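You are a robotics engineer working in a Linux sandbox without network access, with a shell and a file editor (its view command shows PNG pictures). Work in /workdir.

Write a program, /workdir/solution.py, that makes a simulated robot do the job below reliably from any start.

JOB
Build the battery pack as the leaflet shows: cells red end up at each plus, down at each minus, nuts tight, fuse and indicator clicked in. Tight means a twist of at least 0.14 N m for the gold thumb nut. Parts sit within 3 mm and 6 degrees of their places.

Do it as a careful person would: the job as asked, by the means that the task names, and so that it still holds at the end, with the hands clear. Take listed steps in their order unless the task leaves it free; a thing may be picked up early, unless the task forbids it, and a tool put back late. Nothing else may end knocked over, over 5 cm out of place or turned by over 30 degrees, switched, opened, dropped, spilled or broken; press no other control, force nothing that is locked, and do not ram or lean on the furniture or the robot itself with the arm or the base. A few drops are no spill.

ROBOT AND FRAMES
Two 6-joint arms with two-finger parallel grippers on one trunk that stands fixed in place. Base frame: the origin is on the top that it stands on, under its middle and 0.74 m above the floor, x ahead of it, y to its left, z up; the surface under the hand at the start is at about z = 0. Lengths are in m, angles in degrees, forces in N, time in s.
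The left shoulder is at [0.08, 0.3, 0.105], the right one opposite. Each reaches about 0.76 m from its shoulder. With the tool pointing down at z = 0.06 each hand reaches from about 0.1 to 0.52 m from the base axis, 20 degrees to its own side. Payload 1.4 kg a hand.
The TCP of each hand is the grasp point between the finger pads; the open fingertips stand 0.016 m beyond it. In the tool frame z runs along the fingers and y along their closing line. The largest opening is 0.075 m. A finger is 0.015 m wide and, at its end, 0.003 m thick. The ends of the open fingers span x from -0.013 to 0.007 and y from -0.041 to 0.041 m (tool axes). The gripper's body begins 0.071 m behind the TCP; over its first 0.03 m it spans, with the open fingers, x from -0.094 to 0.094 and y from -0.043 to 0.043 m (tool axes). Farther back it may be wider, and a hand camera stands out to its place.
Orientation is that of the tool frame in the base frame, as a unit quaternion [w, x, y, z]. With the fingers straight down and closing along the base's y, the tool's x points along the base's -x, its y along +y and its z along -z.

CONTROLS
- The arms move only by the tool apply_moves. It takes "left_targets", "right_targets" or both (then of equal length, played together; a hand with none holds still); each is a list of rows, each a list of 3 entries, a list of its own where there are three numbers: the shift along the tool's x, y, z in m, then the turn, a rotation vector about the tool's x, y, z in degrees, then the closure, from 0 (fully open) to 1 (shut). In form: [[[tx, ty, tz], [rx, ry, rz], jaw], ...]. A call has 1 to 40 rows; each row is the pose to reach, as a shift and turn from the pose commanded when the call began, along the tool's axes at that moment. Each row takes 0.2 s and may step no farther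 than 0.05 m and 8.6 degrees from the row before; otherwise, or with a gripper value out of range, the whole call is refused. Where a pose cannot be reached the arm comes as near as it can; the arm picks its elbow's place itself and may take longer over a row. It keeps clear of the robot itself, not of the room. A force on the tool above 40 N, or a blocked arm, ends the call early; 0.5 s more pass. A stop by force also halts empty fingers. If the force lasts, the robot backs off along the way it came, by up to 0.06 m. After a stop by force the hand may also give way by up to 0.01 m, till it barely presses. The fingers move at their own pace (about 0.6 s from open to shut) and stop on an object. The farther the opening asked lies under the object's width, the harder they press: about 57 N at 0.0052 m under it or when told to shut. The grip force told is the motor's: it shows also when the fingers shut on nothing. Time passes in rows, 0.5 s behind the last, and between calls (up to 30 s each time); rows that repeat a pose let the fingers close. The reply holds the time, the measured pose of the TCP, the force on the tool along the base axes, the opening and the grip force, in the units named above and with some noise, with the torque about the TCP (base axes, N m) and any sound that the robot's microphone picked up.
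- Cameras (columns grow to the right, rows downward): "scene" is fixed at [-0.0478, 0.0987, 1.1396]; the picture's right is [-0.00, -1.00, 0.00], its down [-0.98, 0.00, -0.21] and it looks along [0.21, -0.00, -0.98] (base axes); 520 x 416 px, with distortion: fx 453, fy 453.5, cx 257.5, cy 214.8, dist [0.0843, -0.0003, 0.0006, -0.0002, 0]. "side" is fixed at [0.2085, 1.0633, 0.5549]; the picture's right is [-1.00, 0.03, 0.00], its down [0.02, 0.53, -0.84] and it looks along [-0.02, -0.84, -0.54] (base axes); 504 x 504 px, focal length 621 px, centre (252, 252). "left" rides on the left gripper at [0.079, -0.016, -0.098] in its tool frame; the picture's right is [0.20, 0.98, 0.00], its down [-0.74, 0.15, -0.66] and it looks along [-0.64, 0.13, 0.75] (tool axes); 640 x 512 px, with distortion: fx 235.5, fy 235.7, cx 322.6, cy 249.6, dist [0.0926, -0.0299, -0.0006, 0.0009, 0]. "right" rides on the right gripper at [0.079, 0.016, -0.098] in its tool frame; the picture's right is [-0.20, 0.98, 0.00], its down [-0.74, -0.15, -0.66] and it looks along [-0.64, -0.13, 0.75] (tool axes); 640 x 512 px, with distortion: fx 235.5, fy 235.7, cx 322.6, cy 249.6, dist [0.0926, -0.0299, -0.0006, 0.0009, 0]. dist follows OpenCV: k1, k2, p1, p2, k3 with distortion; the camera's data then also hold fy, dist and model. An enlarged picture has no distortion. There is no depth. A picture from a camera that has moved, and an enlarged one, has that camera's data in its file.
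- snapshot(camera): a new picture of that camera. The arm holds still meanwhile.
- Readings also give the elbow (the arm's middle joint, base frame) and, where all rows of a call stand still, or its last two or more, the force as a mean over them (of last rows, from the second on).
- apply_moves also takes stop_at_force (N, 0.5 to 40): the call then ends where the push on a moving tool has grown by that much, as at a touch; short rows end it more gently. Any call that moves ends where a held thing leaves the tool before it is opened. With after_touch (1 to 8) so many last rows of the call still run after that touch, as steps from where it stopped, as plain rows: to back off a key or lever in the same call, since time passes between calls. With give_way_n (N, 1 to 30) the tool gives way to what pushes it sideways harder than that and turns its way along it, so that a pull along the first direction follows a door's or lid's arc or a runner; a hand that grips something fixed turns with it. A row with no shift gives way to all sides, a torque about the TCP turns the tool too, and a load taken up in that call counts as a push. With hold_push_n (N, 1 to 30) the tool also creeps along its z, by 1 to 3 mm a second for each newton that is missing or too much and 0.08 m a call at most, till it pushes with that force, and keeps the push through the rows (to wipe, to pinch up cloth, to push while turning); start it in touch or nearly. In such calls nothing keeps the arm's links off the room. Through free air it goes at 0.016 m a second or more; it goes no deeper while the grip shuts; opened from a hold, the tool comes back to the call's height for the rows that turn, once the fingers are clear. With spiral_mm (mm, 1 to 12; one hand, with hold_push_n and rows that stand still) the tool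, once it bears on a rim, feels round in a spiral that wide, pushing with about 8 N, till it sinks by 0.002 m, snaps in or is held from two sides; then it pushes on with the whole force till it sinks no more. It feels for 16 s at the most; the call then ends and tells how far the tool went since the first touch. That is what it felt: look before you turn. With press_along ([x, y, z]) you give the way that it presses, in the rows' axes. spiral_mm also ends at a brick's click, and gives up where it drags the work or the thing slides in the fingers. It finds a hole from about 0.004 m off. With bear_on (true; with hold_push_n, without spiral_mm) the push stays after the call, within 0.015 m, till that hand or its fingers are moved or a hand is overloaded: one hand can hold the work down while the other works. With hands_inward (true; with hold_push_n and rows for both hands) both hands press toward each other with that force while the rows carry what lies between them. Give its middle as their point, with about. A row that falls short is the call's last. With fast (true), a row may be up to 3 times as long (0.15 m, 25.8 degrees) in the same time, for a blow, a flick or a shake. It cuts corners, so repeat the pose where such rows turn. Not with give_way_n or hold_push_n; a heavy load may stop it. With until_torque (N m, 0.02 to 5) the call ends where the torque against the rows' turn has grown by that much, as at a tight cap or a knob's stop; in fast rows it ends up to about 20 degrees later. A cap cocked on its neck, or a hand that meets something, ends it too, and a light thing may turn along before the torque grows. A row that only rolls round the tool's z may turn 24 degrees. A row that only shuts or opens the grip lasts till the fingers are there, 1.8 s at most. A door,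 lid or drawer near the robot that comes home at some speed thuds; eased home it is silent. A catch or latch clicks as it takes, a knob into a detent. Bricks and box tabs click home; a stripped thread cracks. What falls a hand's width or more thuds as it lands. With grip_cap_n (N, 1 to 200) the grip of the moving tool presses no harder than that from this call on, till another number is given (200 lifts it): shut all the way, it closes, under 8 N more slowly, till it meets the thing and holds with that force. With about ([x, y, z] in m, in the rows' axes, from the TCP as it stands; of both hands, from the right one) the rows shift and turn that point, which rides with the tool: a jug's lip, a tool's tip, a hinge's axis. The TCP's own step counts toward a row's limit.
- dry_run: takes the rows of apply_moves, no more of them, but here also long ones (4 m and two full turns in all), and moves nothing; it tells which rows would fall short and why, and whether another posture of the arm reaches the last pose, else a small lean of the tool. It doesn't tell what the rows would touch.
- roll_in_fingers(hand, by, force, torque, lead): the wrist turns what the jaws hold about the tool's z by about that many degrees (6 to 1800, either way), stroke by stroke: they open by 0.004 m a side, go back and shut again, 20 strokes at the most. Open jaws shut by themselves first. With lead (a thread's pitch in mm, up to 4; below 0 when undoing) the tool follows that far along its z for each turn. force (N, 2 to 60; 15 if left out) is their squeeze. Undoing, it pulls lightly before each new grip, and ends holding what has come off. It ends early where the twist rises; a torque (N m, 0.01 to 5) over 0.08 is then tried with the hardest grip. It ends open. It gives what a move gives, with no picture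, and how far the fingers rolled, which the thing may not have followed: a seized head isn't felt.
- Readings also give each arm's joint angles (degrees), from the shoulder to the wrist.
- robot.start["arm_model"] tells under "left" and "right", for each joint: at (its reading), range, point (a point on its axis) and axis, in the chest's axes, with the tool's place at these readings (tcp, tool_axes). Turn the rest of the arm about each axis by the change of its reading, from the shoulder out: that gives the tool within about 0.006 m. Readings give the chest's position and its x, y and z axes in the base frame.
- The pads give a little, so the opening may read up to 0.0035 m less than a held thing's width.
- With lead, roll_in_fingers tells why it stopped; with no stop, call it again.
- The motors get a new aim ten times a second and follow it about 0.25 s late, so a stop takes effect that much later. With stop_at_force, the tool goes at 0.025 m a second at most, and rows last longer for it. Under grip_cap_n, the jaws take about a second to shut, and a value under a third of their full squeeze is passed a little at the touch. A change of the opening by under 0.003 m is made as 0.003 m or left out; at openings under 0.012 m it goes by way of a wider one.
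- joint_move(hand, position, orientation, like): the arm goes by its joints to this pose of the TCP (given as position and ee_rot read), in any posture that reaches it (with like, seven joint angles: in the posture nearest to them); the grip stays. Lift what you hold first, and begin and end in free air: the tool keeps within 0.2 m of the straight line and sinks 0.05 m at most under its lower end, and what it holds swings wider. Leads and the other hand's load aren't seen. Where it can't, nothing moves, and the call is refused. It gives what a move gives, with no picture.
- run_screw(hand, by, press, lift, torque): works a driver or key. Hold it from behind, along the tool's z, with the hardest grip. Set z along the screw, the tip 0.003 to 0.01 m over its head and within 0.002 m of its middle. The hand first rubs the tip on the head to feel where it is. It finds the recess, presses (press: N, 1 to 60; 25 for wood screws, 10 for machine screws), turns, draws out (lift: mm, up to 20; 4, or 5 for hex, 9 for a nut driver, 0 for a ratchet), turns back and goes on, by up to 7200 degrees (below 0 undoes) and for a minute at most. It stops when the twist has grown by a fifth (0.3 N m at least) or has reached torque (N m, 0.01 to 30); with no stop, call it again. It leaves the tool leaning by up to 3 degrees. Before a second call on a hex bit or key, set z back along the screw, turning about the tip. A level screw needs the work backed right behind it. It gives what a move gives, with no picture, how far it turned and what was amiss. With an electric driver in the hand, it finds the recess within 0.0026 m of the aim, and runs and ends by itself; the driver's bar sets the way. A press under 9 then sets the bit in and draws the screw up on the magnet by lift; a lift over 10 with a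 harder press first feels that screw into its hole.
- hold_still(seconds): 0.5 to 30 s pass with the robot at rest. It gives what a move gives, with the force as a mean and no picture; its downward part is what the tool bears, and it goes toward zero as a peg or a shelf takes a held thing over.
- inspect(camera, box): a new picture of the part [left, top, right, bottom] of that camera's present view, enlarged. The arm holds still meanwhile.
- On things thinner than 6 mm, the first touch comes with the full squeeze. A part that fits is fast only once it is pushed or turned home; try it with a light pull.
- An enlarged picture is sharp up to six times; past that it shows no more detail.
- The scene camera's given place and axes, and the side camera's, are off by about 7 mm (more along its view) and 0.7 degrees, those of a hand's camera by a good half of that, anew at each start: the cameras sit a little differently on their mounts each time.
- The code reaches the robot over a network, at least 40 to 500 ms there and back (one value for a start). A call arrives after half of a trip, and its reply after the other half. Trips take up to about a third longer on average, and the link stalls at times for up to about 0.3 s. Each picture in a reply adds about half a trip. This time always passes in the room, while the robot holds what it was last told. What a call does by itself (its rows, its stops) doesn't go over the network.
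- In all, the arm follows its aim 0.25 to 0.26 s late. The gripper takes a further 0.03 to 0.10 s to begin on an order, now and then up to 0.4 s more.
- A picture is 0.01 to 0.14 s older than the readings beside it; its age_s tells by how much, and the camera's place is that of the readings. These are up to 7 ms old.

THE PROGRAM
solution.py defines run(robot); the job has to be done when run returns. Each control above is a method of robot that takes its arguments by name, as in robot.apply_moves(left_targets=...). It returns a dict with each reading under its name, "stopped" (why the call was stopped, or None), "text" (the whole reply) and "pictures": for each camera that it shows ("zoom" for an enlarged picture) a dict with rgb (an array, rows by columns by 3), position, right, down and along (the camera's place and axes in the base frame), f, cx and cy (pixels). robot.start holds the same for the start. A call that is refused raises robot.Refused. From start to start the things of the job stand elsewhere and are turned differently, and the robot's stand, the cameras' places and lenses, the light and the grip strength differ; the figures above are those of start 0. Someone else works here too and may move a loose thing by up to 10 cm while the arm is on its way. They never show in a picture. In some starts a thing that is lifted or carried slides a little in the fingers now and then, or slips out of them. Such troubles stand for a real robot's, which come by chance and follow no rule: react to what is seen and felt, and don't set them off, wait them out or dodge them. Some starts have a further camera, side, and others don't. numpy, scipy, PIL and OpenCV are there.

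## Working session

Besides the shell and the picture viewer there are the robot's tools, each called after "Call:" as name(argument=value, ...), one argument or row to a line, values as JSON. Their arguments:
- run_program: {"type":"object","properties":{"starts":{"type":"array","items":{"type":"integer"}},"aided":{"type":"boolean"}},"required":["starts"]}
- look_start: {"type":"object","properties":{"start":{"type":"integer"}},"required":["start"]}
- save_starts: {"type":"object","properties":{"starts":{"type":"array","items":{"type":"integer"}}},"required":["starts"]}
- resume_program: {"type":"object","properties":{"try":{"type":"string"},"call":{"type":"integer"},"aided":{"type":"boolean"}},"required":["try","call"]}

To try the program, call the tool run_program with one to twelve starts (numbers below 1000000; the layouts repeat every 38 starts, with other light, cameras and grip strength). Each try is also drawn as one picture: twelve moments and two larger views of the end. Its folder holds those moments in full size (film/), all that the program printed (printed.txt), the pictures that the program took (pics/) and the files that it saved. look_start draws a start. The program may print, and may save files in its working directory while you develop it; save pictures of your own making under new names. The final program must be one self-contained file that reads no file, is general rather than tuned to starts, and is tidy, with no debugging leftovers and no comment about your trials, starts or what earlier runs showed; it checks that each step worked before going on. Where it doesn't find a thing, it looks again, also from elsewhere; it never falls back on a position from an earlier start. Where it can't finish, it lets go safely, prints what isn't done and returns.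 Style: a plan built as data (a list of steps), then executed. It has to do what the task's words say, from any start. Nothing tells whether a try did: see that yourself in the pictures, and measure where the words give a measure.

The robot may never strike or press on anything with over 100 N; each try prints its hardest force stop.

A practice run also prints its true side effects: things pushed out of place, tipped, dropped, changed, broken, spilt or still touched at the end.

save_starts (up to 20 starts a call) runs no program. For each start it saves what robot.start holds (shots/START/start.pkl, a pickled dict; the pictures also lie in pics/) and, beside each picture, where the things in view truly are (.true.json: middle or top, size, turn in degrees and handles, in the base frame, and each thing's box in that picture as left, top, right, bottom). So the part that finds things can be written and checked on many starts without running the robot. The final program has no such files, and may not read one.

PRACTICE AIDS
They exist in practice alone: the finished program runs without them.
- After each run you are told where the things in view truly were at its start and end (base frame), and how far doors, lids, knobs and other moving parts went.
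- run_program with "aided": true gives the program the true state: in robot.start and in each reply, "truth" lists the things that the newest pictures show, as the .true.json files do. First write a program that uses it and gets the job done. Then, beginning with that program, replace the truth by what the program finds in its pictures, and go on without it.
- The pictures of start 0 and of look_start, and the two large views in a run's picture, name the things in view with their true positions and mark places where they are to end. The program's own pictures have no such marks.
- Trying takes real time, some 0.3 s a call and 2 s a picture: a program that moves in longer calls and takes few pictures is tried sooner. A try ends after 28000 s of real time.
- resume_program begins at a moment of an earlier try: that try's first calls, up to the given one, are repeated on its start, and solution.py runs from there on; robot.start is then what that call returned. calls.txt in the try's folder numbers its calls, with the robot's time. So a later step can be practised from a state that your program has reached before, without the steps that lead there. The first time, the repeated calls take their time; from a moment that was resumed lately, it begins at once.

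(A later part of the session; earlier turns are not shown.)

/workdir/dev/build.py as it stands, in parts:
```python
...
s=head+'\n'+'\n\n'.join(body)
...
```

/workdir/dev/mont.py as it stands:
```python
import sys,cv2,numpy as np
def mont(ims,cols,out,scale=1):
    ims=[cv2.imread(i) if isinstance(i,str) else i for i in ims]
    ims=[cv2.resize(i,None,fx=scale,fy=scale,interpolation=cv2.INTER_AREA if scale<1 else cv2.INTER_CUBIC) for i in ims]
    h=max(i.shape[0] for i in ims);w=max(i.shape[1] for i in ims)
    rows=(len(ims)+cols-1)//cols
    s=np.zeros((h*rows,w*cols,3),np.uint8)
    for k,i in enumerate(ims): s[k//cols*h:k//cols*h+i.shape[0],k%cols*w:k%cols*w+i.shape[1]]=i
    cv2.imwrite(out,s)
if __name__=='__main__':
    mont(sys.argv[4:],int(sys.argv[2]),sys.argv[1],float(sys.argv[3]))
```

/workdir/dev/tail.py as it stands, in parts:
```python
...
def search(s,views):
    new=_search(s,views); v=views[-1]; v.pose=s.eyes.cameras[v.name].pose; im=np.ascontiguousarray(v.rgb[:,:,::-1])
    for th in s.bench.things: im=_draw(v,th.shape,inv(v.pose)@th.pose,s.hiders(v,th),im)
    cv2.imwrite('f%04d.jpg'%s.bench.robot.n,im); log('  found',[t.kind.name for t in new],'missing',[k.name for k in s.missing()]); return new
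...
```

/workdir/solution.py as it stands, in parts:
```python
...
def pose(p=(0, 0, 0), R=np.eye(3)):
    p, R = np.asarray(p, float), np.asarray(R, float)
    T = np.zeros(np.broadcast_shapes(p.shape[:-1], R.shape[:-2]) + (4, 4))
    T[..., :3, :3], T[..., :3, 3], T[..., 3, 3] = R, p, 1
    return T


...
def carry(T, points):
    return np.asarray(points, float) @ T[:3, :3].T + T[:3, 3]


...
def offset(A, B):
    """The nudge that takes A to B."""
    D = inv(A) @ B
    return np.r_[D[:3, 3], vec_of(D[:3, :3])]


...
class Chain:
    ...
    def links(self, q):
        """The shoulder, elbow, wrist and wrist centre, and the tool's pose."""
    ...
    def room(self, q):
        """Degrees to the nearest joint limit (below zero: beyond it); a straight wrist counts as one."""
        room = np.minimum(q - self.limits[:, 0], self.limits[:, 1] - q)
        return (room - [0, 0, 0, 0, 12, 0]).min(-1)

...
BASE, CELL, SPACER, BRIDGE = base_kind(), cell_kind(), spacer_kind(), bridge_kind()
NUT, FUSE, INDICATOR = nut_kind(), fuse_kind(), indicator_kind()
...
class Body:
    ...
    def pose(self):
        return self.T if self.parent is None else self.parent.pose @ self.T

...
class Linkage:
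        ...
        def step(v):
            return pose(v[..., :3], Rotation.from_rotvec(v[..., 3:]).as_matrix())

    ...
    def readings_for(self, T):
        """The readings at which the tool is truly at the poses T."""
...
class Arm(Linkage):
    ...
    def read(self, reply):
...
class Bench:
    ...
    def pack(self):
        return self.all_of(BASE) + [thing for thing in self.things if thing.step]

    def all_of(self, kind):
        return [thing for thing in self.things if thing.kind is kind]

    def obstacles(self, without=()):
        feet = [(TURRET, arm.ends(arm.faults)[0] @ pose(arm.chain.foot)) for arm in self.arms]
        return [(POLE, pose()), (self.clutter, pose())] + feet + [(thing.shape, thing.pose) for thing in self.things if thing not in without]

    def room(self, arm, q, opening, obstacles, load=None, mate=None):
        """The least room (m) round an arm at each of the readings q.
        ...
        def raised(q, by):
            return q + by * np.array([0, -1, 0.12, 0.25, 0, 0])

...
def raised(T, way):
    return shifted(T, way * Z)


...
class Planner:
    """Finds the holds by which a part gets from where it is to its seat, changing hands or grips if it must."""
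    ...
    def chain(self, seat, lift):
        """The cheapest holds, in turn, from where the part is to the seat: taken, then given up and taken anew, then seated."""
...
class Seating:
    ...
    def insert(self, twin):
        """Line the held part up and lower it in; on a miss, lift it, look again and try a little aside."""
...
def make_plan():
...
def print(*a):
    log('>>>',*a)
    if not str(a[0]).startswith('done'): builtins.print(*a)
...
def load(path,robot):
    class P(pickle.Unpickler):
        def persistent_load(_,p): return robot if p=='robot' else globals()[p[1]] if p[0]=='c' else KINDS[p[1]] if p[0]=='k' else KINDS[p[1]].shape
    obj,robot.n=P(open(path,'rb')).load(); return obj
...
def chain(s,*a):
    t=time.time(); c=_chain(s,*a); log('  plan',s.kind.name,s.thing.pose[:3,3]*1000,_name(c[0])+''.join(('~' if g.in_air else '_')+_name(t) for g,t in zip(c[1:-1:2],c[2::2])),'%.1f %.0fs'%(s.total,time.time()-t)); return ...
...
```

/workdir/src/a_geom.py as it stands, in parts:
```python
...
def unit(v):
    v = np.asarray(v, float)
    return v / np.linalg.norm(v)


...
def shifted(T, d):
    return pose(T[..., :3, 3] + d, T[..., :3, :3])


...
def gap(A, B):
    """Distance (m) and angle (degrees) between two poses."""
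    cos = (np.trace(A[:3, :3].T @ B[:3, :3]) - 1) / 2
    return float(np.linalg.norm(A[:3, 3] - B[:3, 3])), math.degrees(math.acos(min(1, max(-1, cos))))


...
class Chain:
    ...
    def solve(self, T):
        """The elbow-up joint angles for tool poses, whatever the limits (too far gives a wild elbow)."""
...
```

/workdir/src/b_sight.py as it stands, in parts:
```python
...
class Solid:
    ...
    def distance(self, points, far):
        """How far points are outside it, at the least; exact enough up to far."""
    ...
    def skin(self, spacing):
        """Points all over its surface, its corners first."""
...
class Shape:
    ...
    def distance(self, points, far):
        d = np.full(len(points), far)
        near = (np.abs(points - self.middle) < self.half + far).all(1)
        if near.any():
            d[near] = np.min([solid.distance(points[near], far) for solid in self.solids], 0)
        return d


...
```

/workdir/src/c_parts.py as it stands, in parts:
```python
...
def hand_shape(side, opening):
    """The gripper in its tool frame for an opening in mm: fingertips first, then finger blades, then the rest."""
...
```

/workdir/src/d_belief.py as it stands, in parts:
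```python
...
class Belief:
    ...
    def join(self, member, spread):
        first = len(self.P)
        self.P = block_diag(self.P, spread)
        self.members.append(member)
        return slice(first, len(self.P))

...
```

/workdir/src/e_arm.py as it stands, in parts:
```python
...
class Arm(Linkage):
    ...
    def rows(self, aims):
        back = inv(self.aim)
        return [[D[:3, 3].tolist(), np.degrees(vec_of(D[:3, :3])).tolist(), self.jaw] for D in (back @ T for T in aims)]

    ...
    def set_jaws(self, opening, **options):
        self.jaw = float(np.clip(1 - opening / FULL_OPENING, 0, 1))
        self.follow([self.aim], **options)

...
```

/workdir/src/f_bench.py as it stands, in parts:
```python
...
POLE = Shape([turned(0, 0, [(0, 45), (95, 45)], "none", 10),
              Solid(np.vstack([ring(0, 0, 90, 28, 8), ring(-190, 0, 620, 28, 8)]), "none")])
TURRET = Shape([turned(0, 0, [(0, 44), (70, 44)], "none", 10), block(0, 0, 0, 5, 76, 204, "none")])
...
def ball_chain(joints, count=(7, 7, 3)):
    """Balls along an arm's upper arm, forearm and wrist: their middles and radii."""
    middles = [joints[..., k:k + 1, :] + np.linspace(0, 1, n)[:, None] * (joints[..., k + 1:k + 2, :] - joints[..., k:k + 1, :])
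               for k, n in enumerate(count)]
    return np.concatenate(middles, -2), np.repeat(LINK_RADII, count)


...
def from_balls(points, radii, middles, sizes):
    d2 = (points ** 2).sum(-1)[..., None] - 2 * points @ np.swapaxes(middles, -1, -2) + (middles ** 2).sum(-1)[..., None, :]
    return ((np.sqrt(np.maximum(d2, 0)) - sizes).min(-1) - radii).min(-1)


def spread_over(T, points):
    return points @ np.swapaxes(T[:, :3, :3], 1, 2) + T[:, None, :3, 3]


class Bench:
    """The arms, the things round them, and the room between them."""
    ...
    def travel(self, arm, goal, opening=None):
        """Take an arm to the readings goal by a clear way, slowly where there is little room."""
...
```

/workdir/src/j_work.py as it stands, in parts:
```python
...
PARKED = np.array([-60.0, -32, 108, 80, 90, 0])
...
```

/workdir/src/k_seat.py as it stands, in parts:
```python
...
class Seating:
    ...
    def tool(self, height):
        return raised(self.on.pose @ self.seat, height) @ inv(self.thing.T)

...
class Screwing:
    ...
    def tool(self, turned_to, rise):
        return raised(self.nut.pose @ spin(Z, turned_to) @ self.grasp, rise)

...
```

```bash
cd /workdir; cut -c1-210 runs/033_start1/log.txt | grep -v "look . bas" | head -190
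```

```text
c434 t0 STEP 8 nut 1 on its stud real 243
c434 t0   plan nut [149.78 -96.71  -0.01] R+0@7 1.0 6s
c438 t542     look r nut 0.84/95 d0.5 a0.1
c441 t544     look r nut 0.80/94 d0.2 a0.0
c444 t548     gripped w 19.6 F 60
c446 t549     look r nut 0.91/61 d1.0 a1.9
c446 t549   plan nut [ 146.26 -101.75   29.6 ] R-2@6 1.6 4s
c448 t556     look r nut 0.92/61 d0.4 a0.7
c449 t556     look r nut 0.91/46 d0.2 a0.2; bas 0.97/171 d0.2 a0.0; bri 0.89/94 d0.6 a0.2; cel 0.00/0 d0.0 a0.0
c455 t560     look r nut 0.89/42 d0.1 a0.1; bas 0.96/167 d0.5 a0.1; bri 0.97/96 d0.2 a0.1; cel 0.00/0 d0.0 a0.0
c455 t560     doubt 16.0 0.48 F [ 0.1 -0.3 -0.2]
c457 t565     look l nut 0.00/0 d0.0 a0.0; bas 0.61/469 d3.3 a0.3; bri 0.99/276 d0.9 a0.3; cel 0.91/26 d0.1 a0.0
c458 t565     look l nut 0.97/15 d0.0 a0.0; bas 0.92/34 d0.2 a0.1; bri 0.99/217 d0.2 a0.1; cel 0.86/33 d0.1 a0.0
c459 t568     creep 11.8 0.92 F [ 0.8  1.6 -0.9]
c460 t568     creep 11.8 0.92 F [ 0.9  0.5 -0.2]
c461 t569     creep 11.8 0.74 F [ 0.1 -0.6  0.3]
c462 t570     creep 9.0 0.52 F [-0.2  0.6  0.3]
c463 t571     creep 7.0 0.07 F [0.9 1.7 3.1]
c464 t572     down 6.3 0.26 F [2.3 0.9 4.3]
c465 t572     look l nut 1.00/11 d0.0 a0.0; bas 0.97/30 d0.2 a0.1; bri 0.98/206 d0.3 a0.1; cel 1.00/31 d0.1 a0.0
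c465 t572     seen 6.3 0.28 F [2.3 0.9 4.3]
c471 t582     look l nut 0.69/74 d0.8 a0.2; bas 0.94/32 d0.1 a0.0; bri 0.99/209 d0.2 a0.0; cel 0.90/40 d0.1 a0.0
c471 t582     home 5.3 0.06 F [-1.2 -0.8 -0.9]
c484 t609     stroke 240 h 4.43 [0.04] r tilt 0
c493 t621     stroke 240 h 3.76 [-0.] r tilt 0
c502 t634     stroke 240 h 3.05 [0.01] r tilt 0
c511 t646     stroke 240 h 2.41 [0.03] r tilt 0
c520 t658     stroke 240 h 1.75 [-0.02] r tilt 0
c529 t670     stroke 240 h 1.13 [0.04] r tilt 0
c538 t683     stroke 240 h 0.51 [0.01] r tilt 0
c547 t695     stroke 240 h -0.16 [0.04] r tilt 0
c554 t702     stroke 60 h -0.23 [0.02] r tilt 0
c555 t704 >>> done nut 1 on its stud
c555 t704 STEP 9 nut 2 on its stud real 416
c555 t704   plan nut [ 277.83 -241.39   -0.01] R+20@8 3.0 5s
c557 t712     look r nut 0.86/94 d0.8 a0.1
c560 t714     look r nut 0.86/95 d0.2 a0.1
c564 t718     gripped w 19.6 F 60
c566 t720     look r nut 0.97/63 d1.5 a1.3
c566 t720   plan nut [ 275.71 -242.66   30.82] R+14@8 3.2 3s
c568 t726     look r nut 0.96/63 d0.1 a0.4
c569 t726     look r nut 0.98/45 d0.1 a0.1; bas 1.00/324 d1.4 a0.2; bri 0.93/254 d0.3 a0.2; cel 0.00/0 d0.0 a0.0
c574 t730     look r nut 0.94/66 d0.1 a0.2; bas 1.00/195 d0.1 a0.1; bri 0.99/123 d0.1 a0.1; cel 0.00/0 d0.0 a0.0
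c574 t730     doubt 18.4 0.31 F [-0.6 -0.4  0.2]
c575 t732     creep 18.9 0.52 F [ 0.6 -0.1 -0.5]
c576 t732     creep 17.6 1.02 F [-0.5 -1.1 -0.8]
c577 t733     creep 14.4 0.93 F [-1.2 -3.2 -1.1]
c578 t734     creep 13.0 1.92 F [-0.2  1.1  0.8]
c579 t735     creep 6.3 1.01 F [1.2 2.8 1.7]
c580 t735     look r nut 0.99/63 d0.1 a0.5; bas 1.00/196 d0.7 a0.1; bri 0.98/119 d0.1 a0.1; cel 0.00/0 d0.0 a0.0
c580 t735     seen 5.8 0.10 F [1.2 2.8 1.7]
c585 t740     look r nut 0.95/96 d1.1 a0.2; bas 1.00/201 d0.3 a0.1; bri 1.00/125 d0.2 a0.1; cel 0.00/0 d0.0 a0.0
c585 t740     home 6.4 0.28 F [-0.5  0.  -1.5]
c599 t766     stroke 240 h 4.74 [0.05] l tilt 0
c608 t778     stroke 240 h 4.06 [0.07] l tilt 0
c617 t790     stroke 240 h 3.44 [0.03] l tilt 0
c626 t803     stroke 240 h 2.71 [0.01] l tilt 0
c635 t815     stroke 240 h 2.03 [0.06] l tilt 0
c643 t827     stroke 240 h 1.29 [0.01] l tilt 0
c652 t839     stroke 240 h 0.59 [0.04] l tilt 0
c661 t852     stroke 240 h 0.05 [-0.06] l tilt 0
c668 t860     stroke 127 h -0.21 [0.05] l tilt 0
c669 t862 >>> done nut 2 on its stud
c669 t862 STEP 10 nut 2 tight real 576
c692 t887     stroke 240 h -0.78 [0.04 0.09 0.06 0.15 0.08 0.09 0.07 0.11 0.1  0.14 0.15 0.16 0.17] l tilt 0
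c703 t897     stroke 64 h -0.99 [0.13 0.15 0.36 0.44 0.31] l tilt 0
c704 t899 >>> done nut 2 tight
c704 t899 STEP 11 nut 1 tight real 635
c718 t921     stroke 44 h -0.15 [0.36 0.34 0.25] r tilt 0
c719 t923 >>> done nut 1 tight
c719 t923 STEP 10 nut 2 tight real 655
c726 t940    !! apply_moves {'stops so far': '1, the hardest at 40 N'} stopped in row 1 (left hand): the force on the tool passed its limit at 40 N (the readings are from after the stop); the commanded pose is 
c726 t940 >>> nut 2 tight: the left arm was stopped: stopped in row 1 (left hand): the force on the tool passed its limit at 40 N (the readings are from after the stop); the commanded pose is now the measured o
c727 t941    !! hold_still {'stops so far': '1, the hardest at 40 N'} None
c728 t942    !! apply_moves {'stops so far': '1, the hardest at 40 N'} None
c729 t943    !! hold_still {'stops so far': '1, the hardest at 40 N'} None
c730 t944    !! apply_moves {'stops so far': '1, the hardest at 40 N'} None
c731 t945    !! apply_moves {'stops so far': '1, the hardest at 40 N'} None
c732 t948    !! joint_move {'stops so far': '1, the hardest at 40 N'} None
c733 t949    !! apply_moves {'stops so far': '1, the hardest at 40 N'} None
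c735 t952    !! apply_moves {'stops so far': '1, the hardest at 40 N'} None
c736 t953    !! apply_moves {'stops so far': '1, the hardest at 40 N'} None
c737 t954    !! apply_moves {'stops so far': '1, the hardest at 40 N'} None
c738 t955    !! apply_moves {'stops so far': '1, the hardest at 40 N'} None
c739 t956    !! apply_moves {'stops so far': '1, the hardest at 40 N'} None
c740 t957    !! apply_moves {'stops so far': '1, the hardest at 40 N'} None
c741 t958    !! apply_moves {'stops so far': '1, the hardest at 40 N'} None
c742 t959    !! apply_moves {'stops so far': '1, the hardest at 40 N'} None
c743 t959     stroke 44 h -1.11 [0.28 0.46 0.28] l tilt 0
c744 t962    !! apply_moves {'stops so far': '1, the hardest at 40 N'} None
c744 t962 >>> done nut 2 tight
c744 t962 STEP 13 fuse clicked in real 686
c745 t965    !! apply_moves {'stops so far': '1, the hardest at 40 N'} None
c746 t965   find fuse orange left 0.99@0.25,0.35 0.89@0.25,0.35 0.89@0.25,0.35 0.53@0.26,0.34
c746 t965   found ['fuse'] missing []
c746 t965   plan fuse [253.86 351.21   4.91] L+0@13 2.3 1s
c747 t969    !! apply_moves {'stops so far': '1, the hardest at 40 N'} None
c748 t969     look l fus 0.99/88 d0.9 a2.1
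c749 t970    !! apply_moves {'stops so far': '1, the hardest at 40 N'} None
c750 t971    !! apply_moves {'stops so far': '1, the hardest at 40 N'} None
c751 t971     look l fus 0.94/68 d0.6 a0.3
c752 t973    !! apply_moves {'stops so far': '1, the hardest at 40 N'} None
c753 t974    !! apply_moves {'stops so far': '1, the hardest at 40 N'} None
c753 t974     gripped w 24.8 F 60
c754 t976    !! apply_moves {'stops so far': '1, the hardest at 40 N'} None
c755 t976     look l fus 0.91/59 d0.5 a1.1
c755 t976   plan fuse [249.36 351.59  34.49] L-1@11 3.5 1s
c756 t980    !! apply_moves {'stops so far': '1, the hardest at 40 N'} None
c757 t980     look l fus 0.93/57 d0.3 a0.6
c758 t980     look l fus 0.96/38 d0.1 a0.1; bas 0.99/183 d3.4 a2.8; bri 1.00/236 d3.3 a3.3; cel 0.00/0 d0.0 a0.0
c759 t982    !! apply_moves {'stops so far': '1, the hardest at 40 N'} None
c760 t982    !! apply_moves {'stops so far': '1, the hardest at 40 N'} None
c761 t982     look l fus 1.00/54 d0.3 a0.5; bas 0.94/130 d0.2 a0.1; bri 0.99/275 d0.5 a0.2; cel 0.00/0 d0.0 a0.0
c761 t982     doubt 15.1 0.43 F [ 1.3 -1.4  0.3]
c762 t989    !! apply_moves {'stops so far': '1, the hardest at 40 N'} None
c763 t991    !! apply_moves {'stops so far': '1, the hardest at 40 N'} None
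c764 t991     look r fus 0.82/34 d3.9 a0.6; bas 0.72/471 d1.6 a0.1; bri 0.94/212 d0.9 a0.5; cel 0.73/26 d0.0 a0.0
c765 t991     look r fus 0.89/38 d0.3 a0.2; bas 0.53/87 d0.0 a0.0; bri 0.94/279 d0.2 a0.3; cel 0.70/36 d0.0 a0.0
c766 t996    !! apply_moves {'stops so far': '1, the hardest at 40 N'} None
c766 t996     creep 7.6 0.66 F [ 2.3 -2.   1.2]
c767 t996    !! apply_moves {'stops so far': '1, the hardest at 40 N'} None
c767 t996     creep 7.5 0.58 F [ 1.3 -1.6  0.3]
c768 t997    !! apply_moves {'stops so far': '1, the hardest at 40 N'} None
c768 t997     creep 7.4 0.59 F [-0.7  0.5  0.9]
c769 t998    !! apply_moves {'stops so far': '1, the hardest at 40 N'} None
c769 t998     creep 6.6 0.53 F [ 1.5 -2.3  2.6]
c770 t999    !! apply_moves {'stops so far': '1, the hardest at 40 N'} None
c770 t999     creep 6.0 0.53 F [ 0.7 -0.9  3.7]
c771 t1000    !! apply_moves {'stops so far': '1, the hardest at 40 N'} None
c771 t1000     creep 5.4 0.37 F [ 1.  -0.3  5.2]
c772 t1001    !! apply_moves {'stops so far': '1, the hardest at 40 N'} None
c772 t1001     down 5.6 0.22 F [-0.1 -1.   2.6]
c773 t1002    !! apply_moves {'stops so far': '1, the hardest at 40 N'} None
c773 t1002     down 4.5 0.67 F [ 1.7 -2.   7.7]
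c774 t1002     look r fus 0.94/16 d0.0 a0.0; bas 0.59/55 d0.0 a0.0; bri 0.94/253 d0.1 a0.1; cel 0.70/38 d0.0 a0.0
c774 t1002     seen 4.5 0.67 F [ 1.7 -2.   7.7]
c775 t1005    !! apply_moves {'stops so far': '1, the hardest at 40 N'} None
c775 t1005     press 0.0 6.00 F [-0.4  0.   6.4]
c776 t1006    !! apply_moves {'stops so far': '1, the hardest at 40 N'} None
c776 t1006     press 0.4 10.00 F [ 0.6  0.3 10. ]
c777 t1007    !! apply_moves {'stops so far': '1, the hardest at 40 N'} None
c777 t1007     press 2.3 13.00 F [ 0.5 -0.9 11.7]
c778 t1009    !! apply_moves {'heard': 'snap', 'stops so far': '1, the hardest at 40 N'} None
c778 t1009     press 6.0 16.00 F [ 0.3 -0.1 15.3]
c779 t1011    !! apply_moves {'stops so far': '1, the hardest at 40 N'} None
c780 t1012    !! apply_moves {'stops so far': '1, the hardest at 40 N'} None
c781 t1014    !! apply_moves {'stops so far': '1, the hardest at 40 N'} None
c782 t1014     look r fus 0.99/53 d0.4 a0.1; bas 0.53/89 d0.0 a0.0; bri 0.95/256 d0.2 a0.1; cel 0.71/40 d0.0 a0.0
c782 t1014     home 0.1 0.06 F [-0.7  1.5 -0.3]
c782 t1014 >>> done fuse clicked in
c782 t1014 STEP 14 indicator clicked in real 745
c783 t1020    !! apply_moves {'stops so far': '1, the hardest at 40 N'} None
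c784 t1022    !! apply_moves {'stops so far': '1, the hardest at 40 N'} None
c785 t1024    !! apply_moves {'stops so far': '1, the hardest at 40 N'} None
c786 t1024   find indicator blue left 0.81@0.24,0.22 0.81@0.24,0.22 0.67@0.23,0.22 0.67@0.23,0.22
c786 t1024   found ['indicator'] missing []
c786 t1024   plan indicator [236.29 218.24  -1.57] L+0@13_L+0@13 6.6 1s
c787 t1028    !! apply_moves {'left hand out of reach, approached as far as the arm can': "row 5 (row 5: the arm would meet the robot's body; short by 0.003 m and 2.0 degrees)", 'stops so far': '1, the hardest 
c787 t1028 >>> indicator clicked in: the left arm was stopped: row 5 (row 5: the arm would meet the robot's body; short by 0.003 m and 2.0 degrees)
c788 t1029    !! hold_still {'stops so far': '1, the hardest at 40 N'} None
c789 t1030    !! apply_moves {'stops so far': '1, the hardest at 40 N'} None
c790 t1031    !! hold_still {'stops so far': '1, the hardest at 40 N'} None
c791 t1032    !! apply_moves {'stops so far': '1, the hardest at 40 N'} None
c791 t1032   plan indicator [236.29 218.24  -1.57] L+0@13_L+0@13 6.7 1s
c792 t1033    !! joint_move {'stops so far': '1, the hardest at 40 N'} None
c793 t1034    !! apply_moves {'left hand out of reach, approached as far as the arm can': "row 1 (row 1: the arm would meet the robot's body; short by 0.004 m and 2.0 degrees)", 'stops so far': '1, the hardest 
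c793 t1034 >>> indicator clicked in: the left arm was stopped: row 1 (row 1: the arm would meet the robot's body; short by 0.004 m and 2.0 degrees)
c794 t1035    !! hold_still {'stops so far': '1, the hardest at 40 N'} None
c795 t1036    !! apply_moves {'stops so far': '1, the hardest at 40 N'} None
c796 t1037    !! hold_still {'stops so far': '1, the hardest at 40 N'} None
c797 t1037    !! apply_moves {'stops so far': '1, the hardest at 40 N'} None
c797 t1037   plan indicator [236.29 218.24  -1.57] L+0@13_L+0@13 6.8 1s
c798 t1039    !! joint_move {'stops so far': '1, the hardest at 40 N'} None
c799 t1040    !! apply_moves {'left hand out of reach, approached as far as the arm can': "row 1 (row 1: the arm would meet the robot's body; short by 0.005 m and 1.0 degrees)", 'stops so far': '1, the hardest 
c799 t1040 >>> indicator clicked in: the left arm was stopped: row 1 (row 1: the arm would meet the robot's body; short by 0.005 m and 1.0 degrees)
c800 t1041    !! hold_still {'stops so far': '1, the hardest at 40 N'} None
c801 t1041    !! apply_moves {'stops so far': '1, the hardest at 40 N'} None
c802 t1042    !! hold_still {'stops so far': '1, the hardest at 40 N'} None
c803 t1043    !! apply_moves {'stops so far': '1, the hardest at 40 N'} None
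c803 t1043   plan indicator [236.29 218.24  -1.57] L+0@13_L+0@13 6.7 1s
c804 t1045    !! joint_move {'stops so far': '1, the hardest at 40 N'} None
c805 t1045    !! apply_moves {'left hand out of reach, approached as far as the arm can': "row 1 (row 1: the arm would meet the robot's body; short by 0.004 m and 1.0 degrees)", 'stops so far': '1, the hardest 
c805 t1045 >>> indicator clicked in: the left arm was stopped: row 1 (row 1: the arm would meet the robot's body; short by 0.004 m and 1.0 degrees)
c806 t1046    !! hold_still {'stops so far': '1, the hardest at 40 N'} None
c807 t1047    !! apply_moves {'stops so far': '1, the hardest at 40 N'} None
c808 t1048    !! hold_still {'stops so far': '1, the hardest at 40 N'} None
c809 t1049    !! apply_moves {'stops so far': '1, the hardest at 40 N'} None
c809 t1049   plan indicator [236.29 218.24  -1.57] L+0@13_L+0@13 6.7 1s
c810 t1050    !! joint_move {'stops so far': '1, the hardest at 40 N'} None
c811 t1051    !! apply_moves {'left hand out of reach, approached as far as the arm can': "row 1 (row 1: the arm would meet the robot's body; short by 0.005 m and 1.0 degrees)", 'stops so far': '1, the hardest 
```

```bash
cd /workdir; sed -n '715,730p;784,790p' runs/033_start1/calls.txt | cut -c1-260; grep -n "c72[0-6] " runs/033_start1/log.txt | cut -c1-200; cat dev/selfc.py; ls runs/033_start1/v07[0-4]*
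```

```text
715 919.0 s apply_moves
716 920.0 s apply_moves
717 921.0 s apply_moves
718 921.0 s inspect
719 923.1 s apply_moves
720 929.0 s apply_moves
721 932.1 s apply_moves
722 934.7 s apply_moves
723 934.8 s inspect
724 937.7 s apply_moves
725 938.6 s apply_moves
726 939.6 s apply_moves
727 940.7 s hold_still
728 941.6 s apply_moves
729 942.7 s hold_still
730 943.7 s apply_moves
784 1022.1 s apply_moves
785 1024.5 s apply_moves
786 1024.5 s inspect
787 1027.9 s apply_moves
788 1028.9 s hold_still
789 1029.7 s apply_moves
790 1030.7 s hold_still
97:c723 t935     look l bas 0.50/99 d0.0 a0.0; bri 0.89/157 d2.4 a1.3; nut 0.17/45 d0.0 a0.0
98:c726 t940    !! apply_moves {'stops so far': '1, the hardest at 40 N'} stopped in row 1 (left hand): the force on the tool passed its limit at 40 N (the readings are from after the stop); the comma
99:c726 t940 >>> nut 2 tight: the left arm was stopped: stopped in row 1 (left hand): the force on the tool passed its limit at 40 N (the readings are from after the stop); the commanded pose is now t
import sys,re; sys.path[:0]=['/workdir/src','/workdir/dev']
from drv import *
log,start=pickle.load(open('runs/029_start7/log.pkl','rb'))
class F: pass
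F.start=start; b=Bench(F); L,R=b.arms
def parts(ql,q):
    jl,Tl=L.chain.links(ql); jr,Tr=R.chain.links(q); out=[]
    def hh(Ta,sa,Tb,sb,na,nb):
        sk=np.vstack([s.skin(.005) for s in hand_shape(sa,75).solids[na]]); return Shape(hand_shape(sb,75).solids[nb]).distance(carry(inv(Tb)@Ta,sk),.2).min()
    f,bd=slice(0,4),slice(4,None)
    out=[hh(Tr,'right',Tl,'left',f,f),min(hh(Tr,'right',Tl,'left',f,bd),hh(Tl,'left',Tr,'right',f,bd)),hh(Tr,'right',Tl,'left',bd,bd)]
    bl,br=ball_chain(jl),ball_chain(jr)
    out+=[min(from_balls(carry(Tr,hand_skin('right',75)[0]),0,*bl),from_balls(carry(Tl,hand_skin('left',75)[0]),0,*br)),from_balls(*bl,*br)]
    return np.array(out)*1000
for ql,Q,t in log:
    m=re.search(r'short: row ([\d, ]+) \(row \d+: ([^;]*)',t)
    if not m: 
        p=parts(ql,Q[-1])
        if p.min()<25: print('free ',p.round())
        continue
    rows=[int(x) for x in m[1].split(',')]
    if 'meet' in m[2] and rows[0]>1: print('stop',rows[0],parts(ql,Q[rows[0]-1]).round(),m[2][-18:])
runs/033_start1/v0703.jpg
runs/033_start1/v0708.jpg
runs/033_start1/v0718.jpg
runs/033_start1/v0723.jpg
runs/033_start1/v0734.jpg
runs/033_start1/v0743.jpg
runs/033_start1/v0748.jpg
```

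View /workdir/runs/033_start1/film.png

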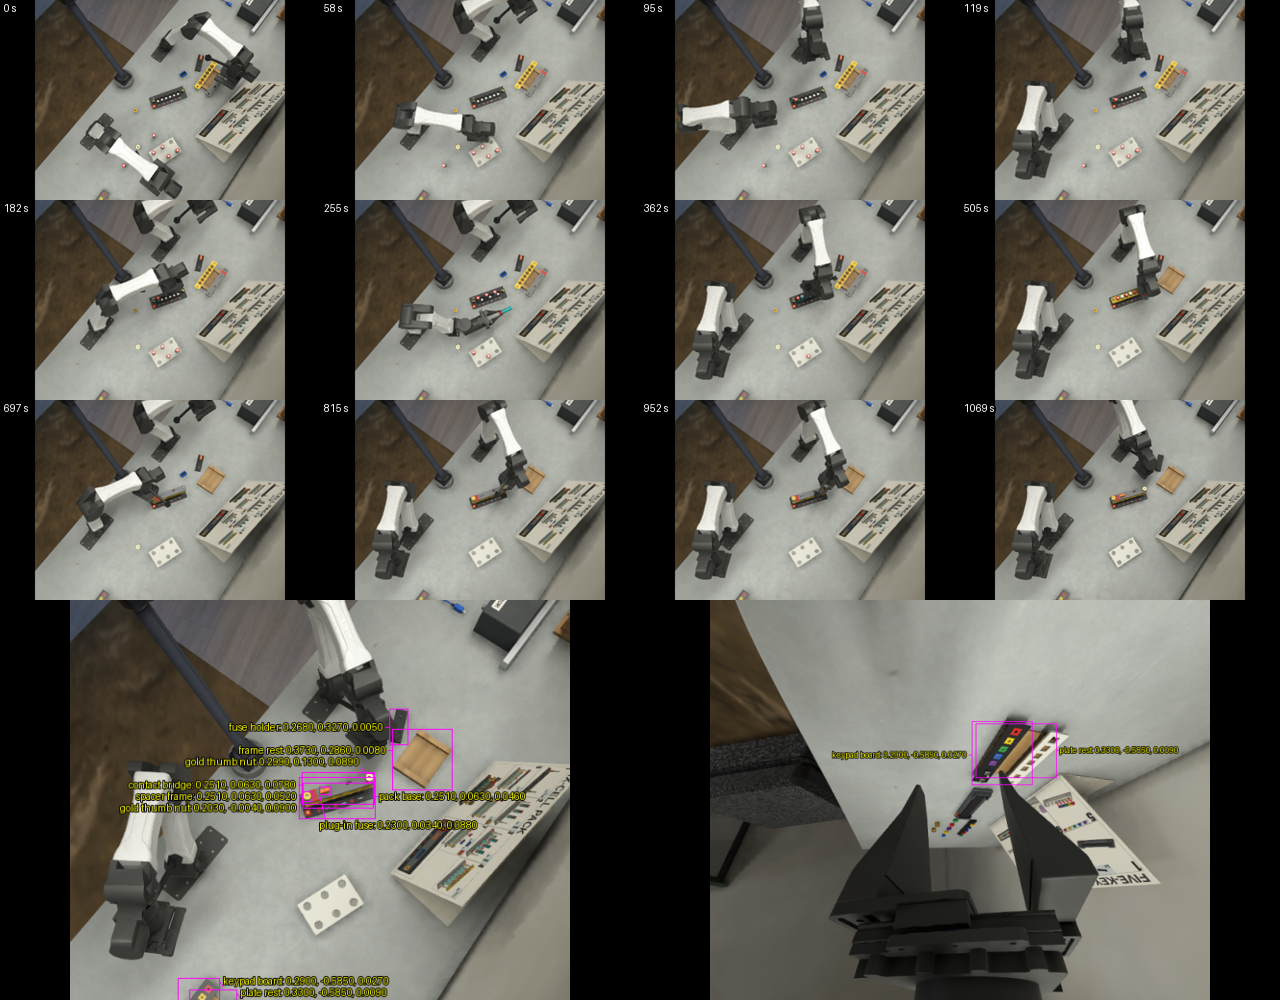

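```bash
cd /workdir/runs/033_start1; python3 ../../dev/mont.py /workdir/view/m.jpg 2 1.0 v0718.jpg v0723.jpg v0764.jpg v0765.jpg
```

```text
(no output)
```

View /workdir/view/m.jpg

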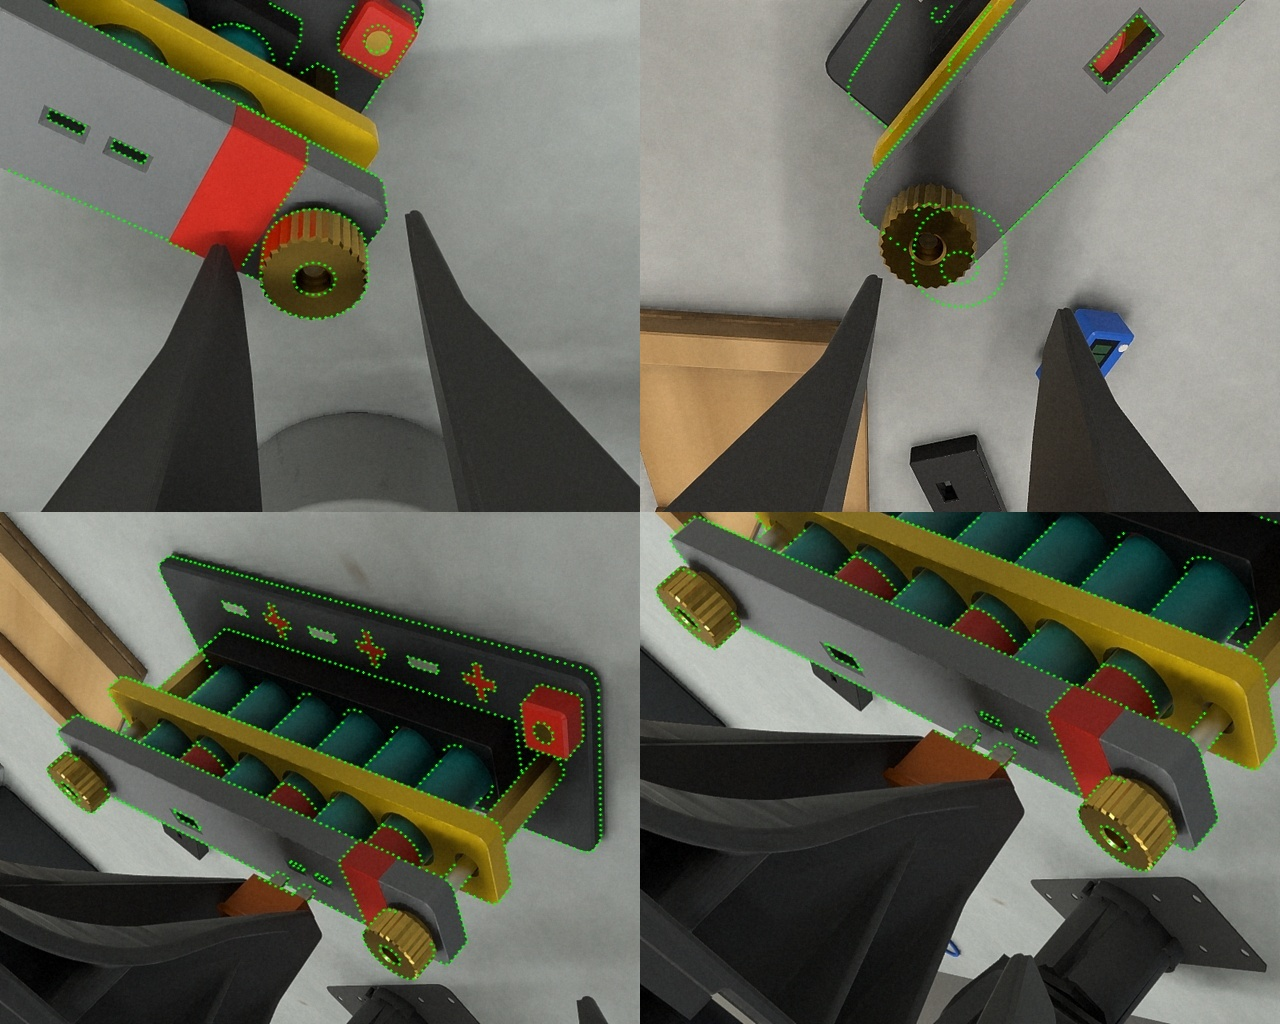

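```bash
cd /workdir; cat > dev/ld.py <<'E'
import sys,os,types,pickle
os.chdir('/tmp')
src=open('/workdir/solution.py').read()
M=types.ModuleType('M'); sys.modules['M']=M; exec(compile(src,'solution.py','exec'),M.__dict__)
globals().update({k:v for k,v in M.__dict__.items() if not k.startswith('__') and k!='print'})
os.chdir('/workdir')
class R:
    n=0;t=0
def job(path): return M.load(path,R())
E
cat > /tmp/t.py <<'E'
import sys; sys.path.insert(0,'/workdir/dev')
from ld import *
import glob
j=job(glob.glob('runs/033_start1/s14_*')[0]); b=j.bench; L=b.arms[0]
ind=b.all_of(INDICATOR)[0]; print(ind.pose)
for th in b.pack()[1:]: print(th.kind.name, offset(th.step.seat,th.T)*([1000]*3+[57.3]*3))
st=make_plan()[-1]
c=Planner(b,ind).chain(b.all_of(BRIDGE)[0].pose@st.seat,st.clear)
for h in c:
  for z in (0,.035):
    q=h.arm.readings_for(raised(h.tool,z)); print(h.arm.side,q, b.room(h.arm,q,52,b.obstacles([ind])))
    J,T=h.arm.chain.links(q); print(J, T[:3,3], carry(T,[[-.094,0,-.075],[.08,-.016,-.1]]))
print(L.chain.foot,L.chain.limits)
E
python3 /tmp/t.py; cat runs/029_start7/solution.py | tail -40
```

```text
[[-0.3   0.87 -0.4   0.24]
 [-0.95 -0.26  0.16  0.22]
 [ 0.03  0.43  0.9  -0.  ]
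 [ 0.    0.    0.    1.  ]]
bridge [-0.45 -0.2  -0.17  0.33  0.15 -0.2 ]
spacer [-0.19 -0.18 -0.08  0.29 -0.1  -0.11]
cell [ 0.01  0.06 -0.17 -0.01  0.   15.  ]
cell [ -0.33  -0.25  -0.07  -0.01   0.   -30.  ]
cell [  0.15  -0.36   0.02   0.09  -0.1  -15.  ]
cell [  0.22   0.24  -0.16  -0.04   0.08 120.01]
cell [ 0.15  0.37 -0.08  0.05  0.07 15.  ]
nut [ -0.03  -0.24  -0.23  -0.6    0.01 -15.  ]
nut [-0.41 -0.01 -0.83 -0.33  0.23 15.  ]
cell [  0.27   0.45  -0.14   0.13  -0.01 -30.  ]
fuse [ 0.06 -0.01  0.07 -0.01  0.    0.02]
left [ 24.38 -31.91 152.11  33.8   89.95   5.49] [0.]
[[ 0.08  0.29  0.11]
 [-0.05  0.35  0.33]
 [ 0.17  0.25  0.26]
 [ 0.2   0.24  0.19]] [0.23 0.22 0.02] [[0.28 0.21 0.13]
 [0.12 0.24 0.08]]
left [ 24.25 -34.   144.84  43.15  89.89   5.37] [0.]
[[ 0.08  0.29  0.11]
 [-0.06  0.35  0.32]
 [ 0.17  0.25  0.29]
 [ 0.2   0.24  0.23]] [0.23 0.22 0.06] [[0.28 0.21 0.17]
 [0.12 0.24 0.11]]
left [-59.95 -13.33 139.63  44.8   68.22 -70.09] [0.]
[[0.07 0.32 0.11]
 [0.04 0.26 0.36]
 [0.16 0.47 0.27]
 [0.16 0.48 0.19]] [0.19 0.47 0.02] [[0.24 0.46 0.13]
 [0.07 0.48 0.08]]
left [-59.84 -16.07 133.22  53.89  68.23 -69.97] [0.03]
[[0.07 0.32 0.11]
 [0.03 0.25 0.36]
 [0.16 0.47 0.3 ]
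 [0.16 0.48 0.23]] [0.19 0.47 0.06] [[0.24 0.46 0.16]
 [0.07 0.48 0.12]]
left [-82.68  -9.45 144.66  45.12  67.28  85.5 ] [0.]
[[0.06 0.32 0.11]
 [0.06 0.28 0.37]
 [0.08 0.49 0.23]
 [0.08 0.49 0.16]] [0.19 0.47 0.02] [[0.07 0.49 0.06]
 [0.22 0.48 0.15]]
left [-82.52 -13.76 139.04  54.98  67.28  85.67] [0.03]
[[0.06 0.32 0.11]
 [0.05 0.26 0.36]
 [0.09 0.49 0.27]
 [0.09 0.49 0.19]] [0.19 0.47 0.06] [[0.07 0.49 0.09]
 [0.23 0.48 0.18]]
left [44.18 14.34 93.41 71.15 88.18  6.97] [0.]
[[0.07 0.29 0.11]
 [0.12 0.24 0.36]
 [0.3  0.07 0.34]
 [0.3  0.06 0.27]] [0.27 0.08 0.1 ] [[0.34 0.03 0.18]
 [0.19 0.12 0.2 ]]
left [44.1  14.33 85.46 79.14 88.18  6.89] [0.03]
[[0.07 0.29 0.11]
 [0.12 0.24 0.36]
 [0.3  0.07 0.38]
 [0.3  0.06 0.3 ]] [0.27 0.09 0.14] [[0.34 0.03 0.21]
 [0.19 0.12 0.24]]
[0.06 0.3  0.  ] [[-148.  173.]
 [ -88.  118.]
 [   2.  175.]
 [ -88.   88.]
 [   2.  178.]
 [-118.  118.]]
import sys,re; sys.path.insert(0,'/workdir/dev')
from drv import *
def run(robot):
    b=Bench(robot); L,R=b.arms; rng=np.random.default_rng(1); log=[]
    b.furniture+=[(Shape([block(0,0,0,250,200,600,'none')]),flat(.6,0,0,0)),(Shape([block(0,0,0,90,500,1400,'none')]),flat(.4,0,0,0))]
    for a in b.arms:
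        a.take_aim(); a.glide(shifted(a.pose,[-0.1,0,0.04]),0.03)
    for n,ql in enumerate(([60,0,95,40,120,60],[55,-5,95,75,90,0],[70,-10,120,10,100,-40])):
        b.travel(L,np.array(ql,float)); TL=L.chain.tool(L.q); print(TL[:3,3])
        k=0
        while k<40:
            q=rng.uniform([0,-45,50,-20,30,-110],[100,55,140,84,150,110],(3000,6)); T=R.chain.tool(q)
            c=carry(TL,[rng.uniform(-.06,.06),0,-rng.uniform(0,.25)*(k%2)]) if k%4 else TL[:3,3]
            i=np.linalg.norm(T[:,:3,3]-c,axis=1).argmin(); G=T[i]
            d=-G[:3,2] if k%3 else unit(rng.normal(size=3)+[0,-1,0])
            P=np.array([shifted(G,d*s) for s in np.arange(.16,0,-.005)]); Q=R.chain.solve(P)
            if R.chain.room(Q).min()<2 or P[:,2,3].min()<.05 or gap(R.aim,P[0])[1]>170: continue
            k+=1
            try: r=robot.dry_run(right_targets=R.rows(P))
            except robot.Refused as e: print(e); continue
            if n==0 and k<3: print(r['text'][:700])
            log.append((L.q,Q,r['text']))
    pickle.dump((log,robot.start),open('log.pkl','wb'))
```

```bash
cd /workdir; cat > dev/selfd.py <<'E'
def own_dists(arm,q,opening=75):
    """per q: distances of (fingers, body, camera) to (turret, pole, upper arm), and forearm/wrist to turret, pole"""
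    q=np.atleast_2d(q); J,T=arm.chain.links(q); S=hand_shape(arm.side,opening).solids; out=[]
    balls,radii=ball_chain(J)
    for grp in (S[:4],S[4:9],S[9:]):
        P=spread_over(T,np.vstack([s.skin(.012) for s in grp]))
        out+=[TURRET.distance(P.reshape(-1,3)-arm.chain.foot,.2).reshape(len(q),-1).min(1),POLE.distance(P.reshape(-1,3),.2).reshape(len(q),-1).min(1),from_balls(P,0,balls[:,:7],radii[:7])]
    for sl in (slice(7,14),slice(14,17)):
        P=balls[:,sl]
        out+=[(TURRET.distance(P.reshape(-1,3)-arm.chain.foot,.2).reshape(len(q),-1)-radii[sl]).min(1),(POLE.distance(P.reshape(-1,3),.2).reshape(len(q),-1)-radii[sl]).min(1)]
    out.append(from_balls(balls[:,14:],radii[14:],balls[:,:7],radii[:7]))
    return np.array(out).T
def run(robot):
    b=Bench(robot); L,R=b.arms; rng=np.random.default_rng(1); rec=[]
    for a in b.arms: b.travel(a,PARKED)
    for a in b.arms:
        b.travel(a,np.array([20.,-20,100,80,90,0]))
        for wide in (0.075,0.03):
            a.set_jaws(wide); k=0
            q=rng.uniform([-60,-60,100,-20,40,-115],[110,40,173,86,140,115],(6000,6)); T=a.chain.tool(q)
            q=q[(T[:,2,3]>0.02)&(T[:,2,2]<-0.3)&(T[:,0,3]>0)][:1500]
            d=own_dists(a,q).min(1); q=q[d<0.0]
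            for q1 in q:
                G=a.chain.tool(q1); v=unit(unit((G[:3,3]-(a.chain.foot if abs(G[1,3])>.15 else 0))*[1,1,0])+rng.normal(size=3)*.3+[0,0,.2])
                P=np.array([shifted(G,v*s) for s in np.arange(.156,0,-.004)]); Q=a.chain.solve(P)
                if a.chain.room(Q).min()<2 or gap(a.aim,P[0])[1]>170 or own_dists(a,Q[0]).min()<.05: continue
                try: r=robot.dry_run(**{a.side+'_targets':a.rows(P)})
                except robot.Refused as e: continue
                rec.append((a.side,wide,Q,r['text'],own_dists(a,Q,int(wide*1000)))); k+=1
                if k>=50: break
        b.travel(a,PARKED)
    pickle.dump(rec,open('rec.pkl','wb'))
E
python3 dev/build.py dev dev/selfd.py
```

```text
2751 lines
```

Call:
run_program(
  starts=[1],
)

```text
start 1: the program ran to its end; ended at 54 s after 212 calls; force stops 0; side effects: none; picture: runs/034_start1/film.png
truly, at the start (base frame, m): pack base middle [0.248, 0.064, 0.046], turned 57.0 degrees; lithium cell middle [0.314, -0.148, 0.033], turned -176.0 degrees; lithium cell middle [0.381, -0.167, 0.037], turned -111.0 degrees; lithium cell middle [0.363, -0.216, 0.037], turned -111.0 degrees; lithium cell middle [0.45, -0.138, 0.037], turned -111.0 degrees; lithium cell middle [0.432, -0.186, 0.037], turned -111.0 degrees; lithium cell middle [0.285, -0.35, 0.033], turned 144.0 degrees; spacer frame middle [0.338, 0.285, 0.02], turned -89.0 degrees; contact bridge middle [0.408, 0.287, 0.021], turned -89.0 degrees; gold thumb nut middle [0.153, -0.095, 0.007], turned -1.0 degrees; gold thumb nut middle [0.28, -0.238, 0.007], turned -159.0 degrees; plug-in fuse middle [0.259, 0.351, 0.015], turned -68.0 degrees; charge indicator middle [0.237, 0.219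, 0.008], turned -108.0 degrees; frame rest middle [0.373, 0.286, 0.008], turned -89.0 degrees; cell block middle [0.406, -0.177, 0.008], turned -111.0 degrees; fuse holder middle [0.269, 0.327, 0.005], turned -68.0 degrees
truly, at the end (base frame, m): pack base middle [0.248, 0.064, 0.046], turned 57.0 degrees; lithium cell middle [0.314, -0.148, 0.033], turned -176.0 degrees; lithium cell middle [0.381, -0.167, 0.037], turned -111.0 degrees; lithium cell middle [0.363, -0.216, 0.037], turned -111.0 degrees; lithium cell middle [0.45, -0.138, 0.037], turned -111.0 degrees; lithium cell middle [0.432, -0.186, 0.037], turned -111.0 degrees; lithium cell middle [0.285, -0.35, 0.033], turned 144.0 degrees; spacer frame middle [0.338, 0.285, 0.02], turned -89.0 degrees; contact bridge middle [0.408, 0.287, 0.021], turned -89.0 degrees; gold thumb nut middle [0.153, -0.095, 0.007], turned -1.0 degrees; gold thumb nut middle [0.28, -0.238, 0.007], turned -159.0 degrees; plug-in fuse middle [0.259, 0.351, 0.015], turned -68.0 degrees; charge indicator middle [0.237, 0.219, 0.008], turned -108.0 degrees; fuse holder middle [0.269, 0.327, 0.005], turned -68.0 degrees; keypad board middle [0.29, -0.585, 0.027], turned -90.0 degrees; plate rest middle [0.33, -0.585, 0.009], turned -90.0 degrees
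```

```bash
cd /workdir; cat > /tmp/t.py <<'E'
import pickle,re,numpy as np
np.set_printoptions(linewidth=200,suppress=True)
rec=pickle.load(open('runs/034_start1/rec.pkl','rb'))
names='fT fP fU bT bP bU cT cP cU aT aP wT wP wU'.split()
from collections import defaultdict
st=defaultdict(list); fr=defaultdict(list)
for side,wide,Q,t,D in rec:
    m=re.search(r'short: row ([\d, ]+) \(row \d+: ([^;]*)',t)
    D=D*1000
    if not m: d=D.min(0); fr[names[d.argmin()]].append(round(d.min())); continue
    r=int(m[1].split(',')[0])
    if r==1: continue
    d=D[r-1]; k=np.argsort(d)[:2]
    st[m[2][-14:],names[k[0]]].append('%.0f(%s%.0f)'%(d[k[0]],names[k[1]],d[k[1]]))
for k in sorted(st): print(k,' '.join(sorted(st[k],key=lambda s:int(s.split('(')[0]))))
for k in fr: print('free',k,sorted(fr[k]))
E
python3 /tmp/t.py
```

```text
("e robot's body", 'bP') -19(fP32) -19(wP27) -14(fP9) -12(fP23) -12(wP3) -8(fP3) -4(wP15) -3(fP6) -1(wP9) 2(fP3)
("e robot's body", 'bT') 2(fT7) 21(fT24)
("e robot's body", 'bU') -15(bT10) -9(bT-1) -7(bT21) -5(cU4) -4(bT17) -2(fU16) -2(fU3) -2(bT23) -2(fU12) -2(fU15) -1(cU3) -1(fU12) -1(fU4) -1(fU16) -1(fU12) -0(bT37) 0(fU6) 0(fU1) 0(fU18) 1(fU15) 1(cU24) 1(wU5) 2(fU18) 2(bT30) 3(fU24) 3(cT10) 3(fU21) 4(fU10) 4(wU21) 6(fU14) 7(bT19) 7(fU28) 11(bT29) 20(cU29) 25(fU27) 27(fT32) 28(cU29) 47(fU50)
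("e robot's body", 'cP') -10(bP68) -10(fP6) -9(fP21) -8(bP48) -7(bP49) -6(bP59) -1(bP76) 1(bP58)
("e robot's body", 'cT') 1(cU14)
("e robot's body", 'cU') -17(fU12) -11(bU4) -11(fU29) -9(bU-5) -7(fU53) -7(fT23) -6(bU60) -6(fU13) -4(bU50) -4(fU51) -4(bU2) -3(cT28) -3(fT48) -3(bU-3) -2(cT43) -2(cT36) -2(cT41) -2(cT44) -2(bU60) -1(fT26) -1(fT45) -1(cT15) -1(bU36) -1(bU35) -0(bU63) 0(bU42) -0(fU32) 0(cT42) 1(cT13) 1(cT21) 1(cT28) 1(cT28) 1(bU11) 1(bU69) 2(cT38) 2(cT57) 2(bT32) 3(cT73) 4(cT19) 4(bU10) 4(cT55) 4(cT32) 4(cT28) 4(cT23) 4(cT34) 5(cT26) 5(bU57) 5(bU50) 5(bU52) 6(cT60) 6(cT48) 6(bT22) 6(cT49) 6(cT76) 6(wP51) 7(cT25) 7(bU19) 7(cT35) 7(cT42) 8(cT21) 8(cT75) 8(bU29) 10(cT33) 11(cT39) 11(cT35) 12(bU25)
("e robot's body", 'fP') -13(bP-1) -10(bP3) -9(cP23) -9(bP13) -7(bP19) -1(bP36)
("e robot's body", 'fT') 2(bU3) 21(bT25) 26(bU32) 26(fU37) 27(bU32)
("e robot's body", 'fU') 2(bU15) 2(bU4)
("e robot's body", 'wP') 11(bP18)
("e robot's body", 'wU') 4(bU7) 13(bU15) 15(bU17)
free fP [-3, 3, 5, 7, 9, 11]
free cU [-10, -6, -1, -1, 0]
free bU [-4, 0, 2, 3, 3, 3, 9, 9, 11, 12, 13]
free cP [-4, -2, -1]
free bT [8]
free fU [21]
free bP [-10, -7, 0, 1, 4, 12]
free wP [2]
```

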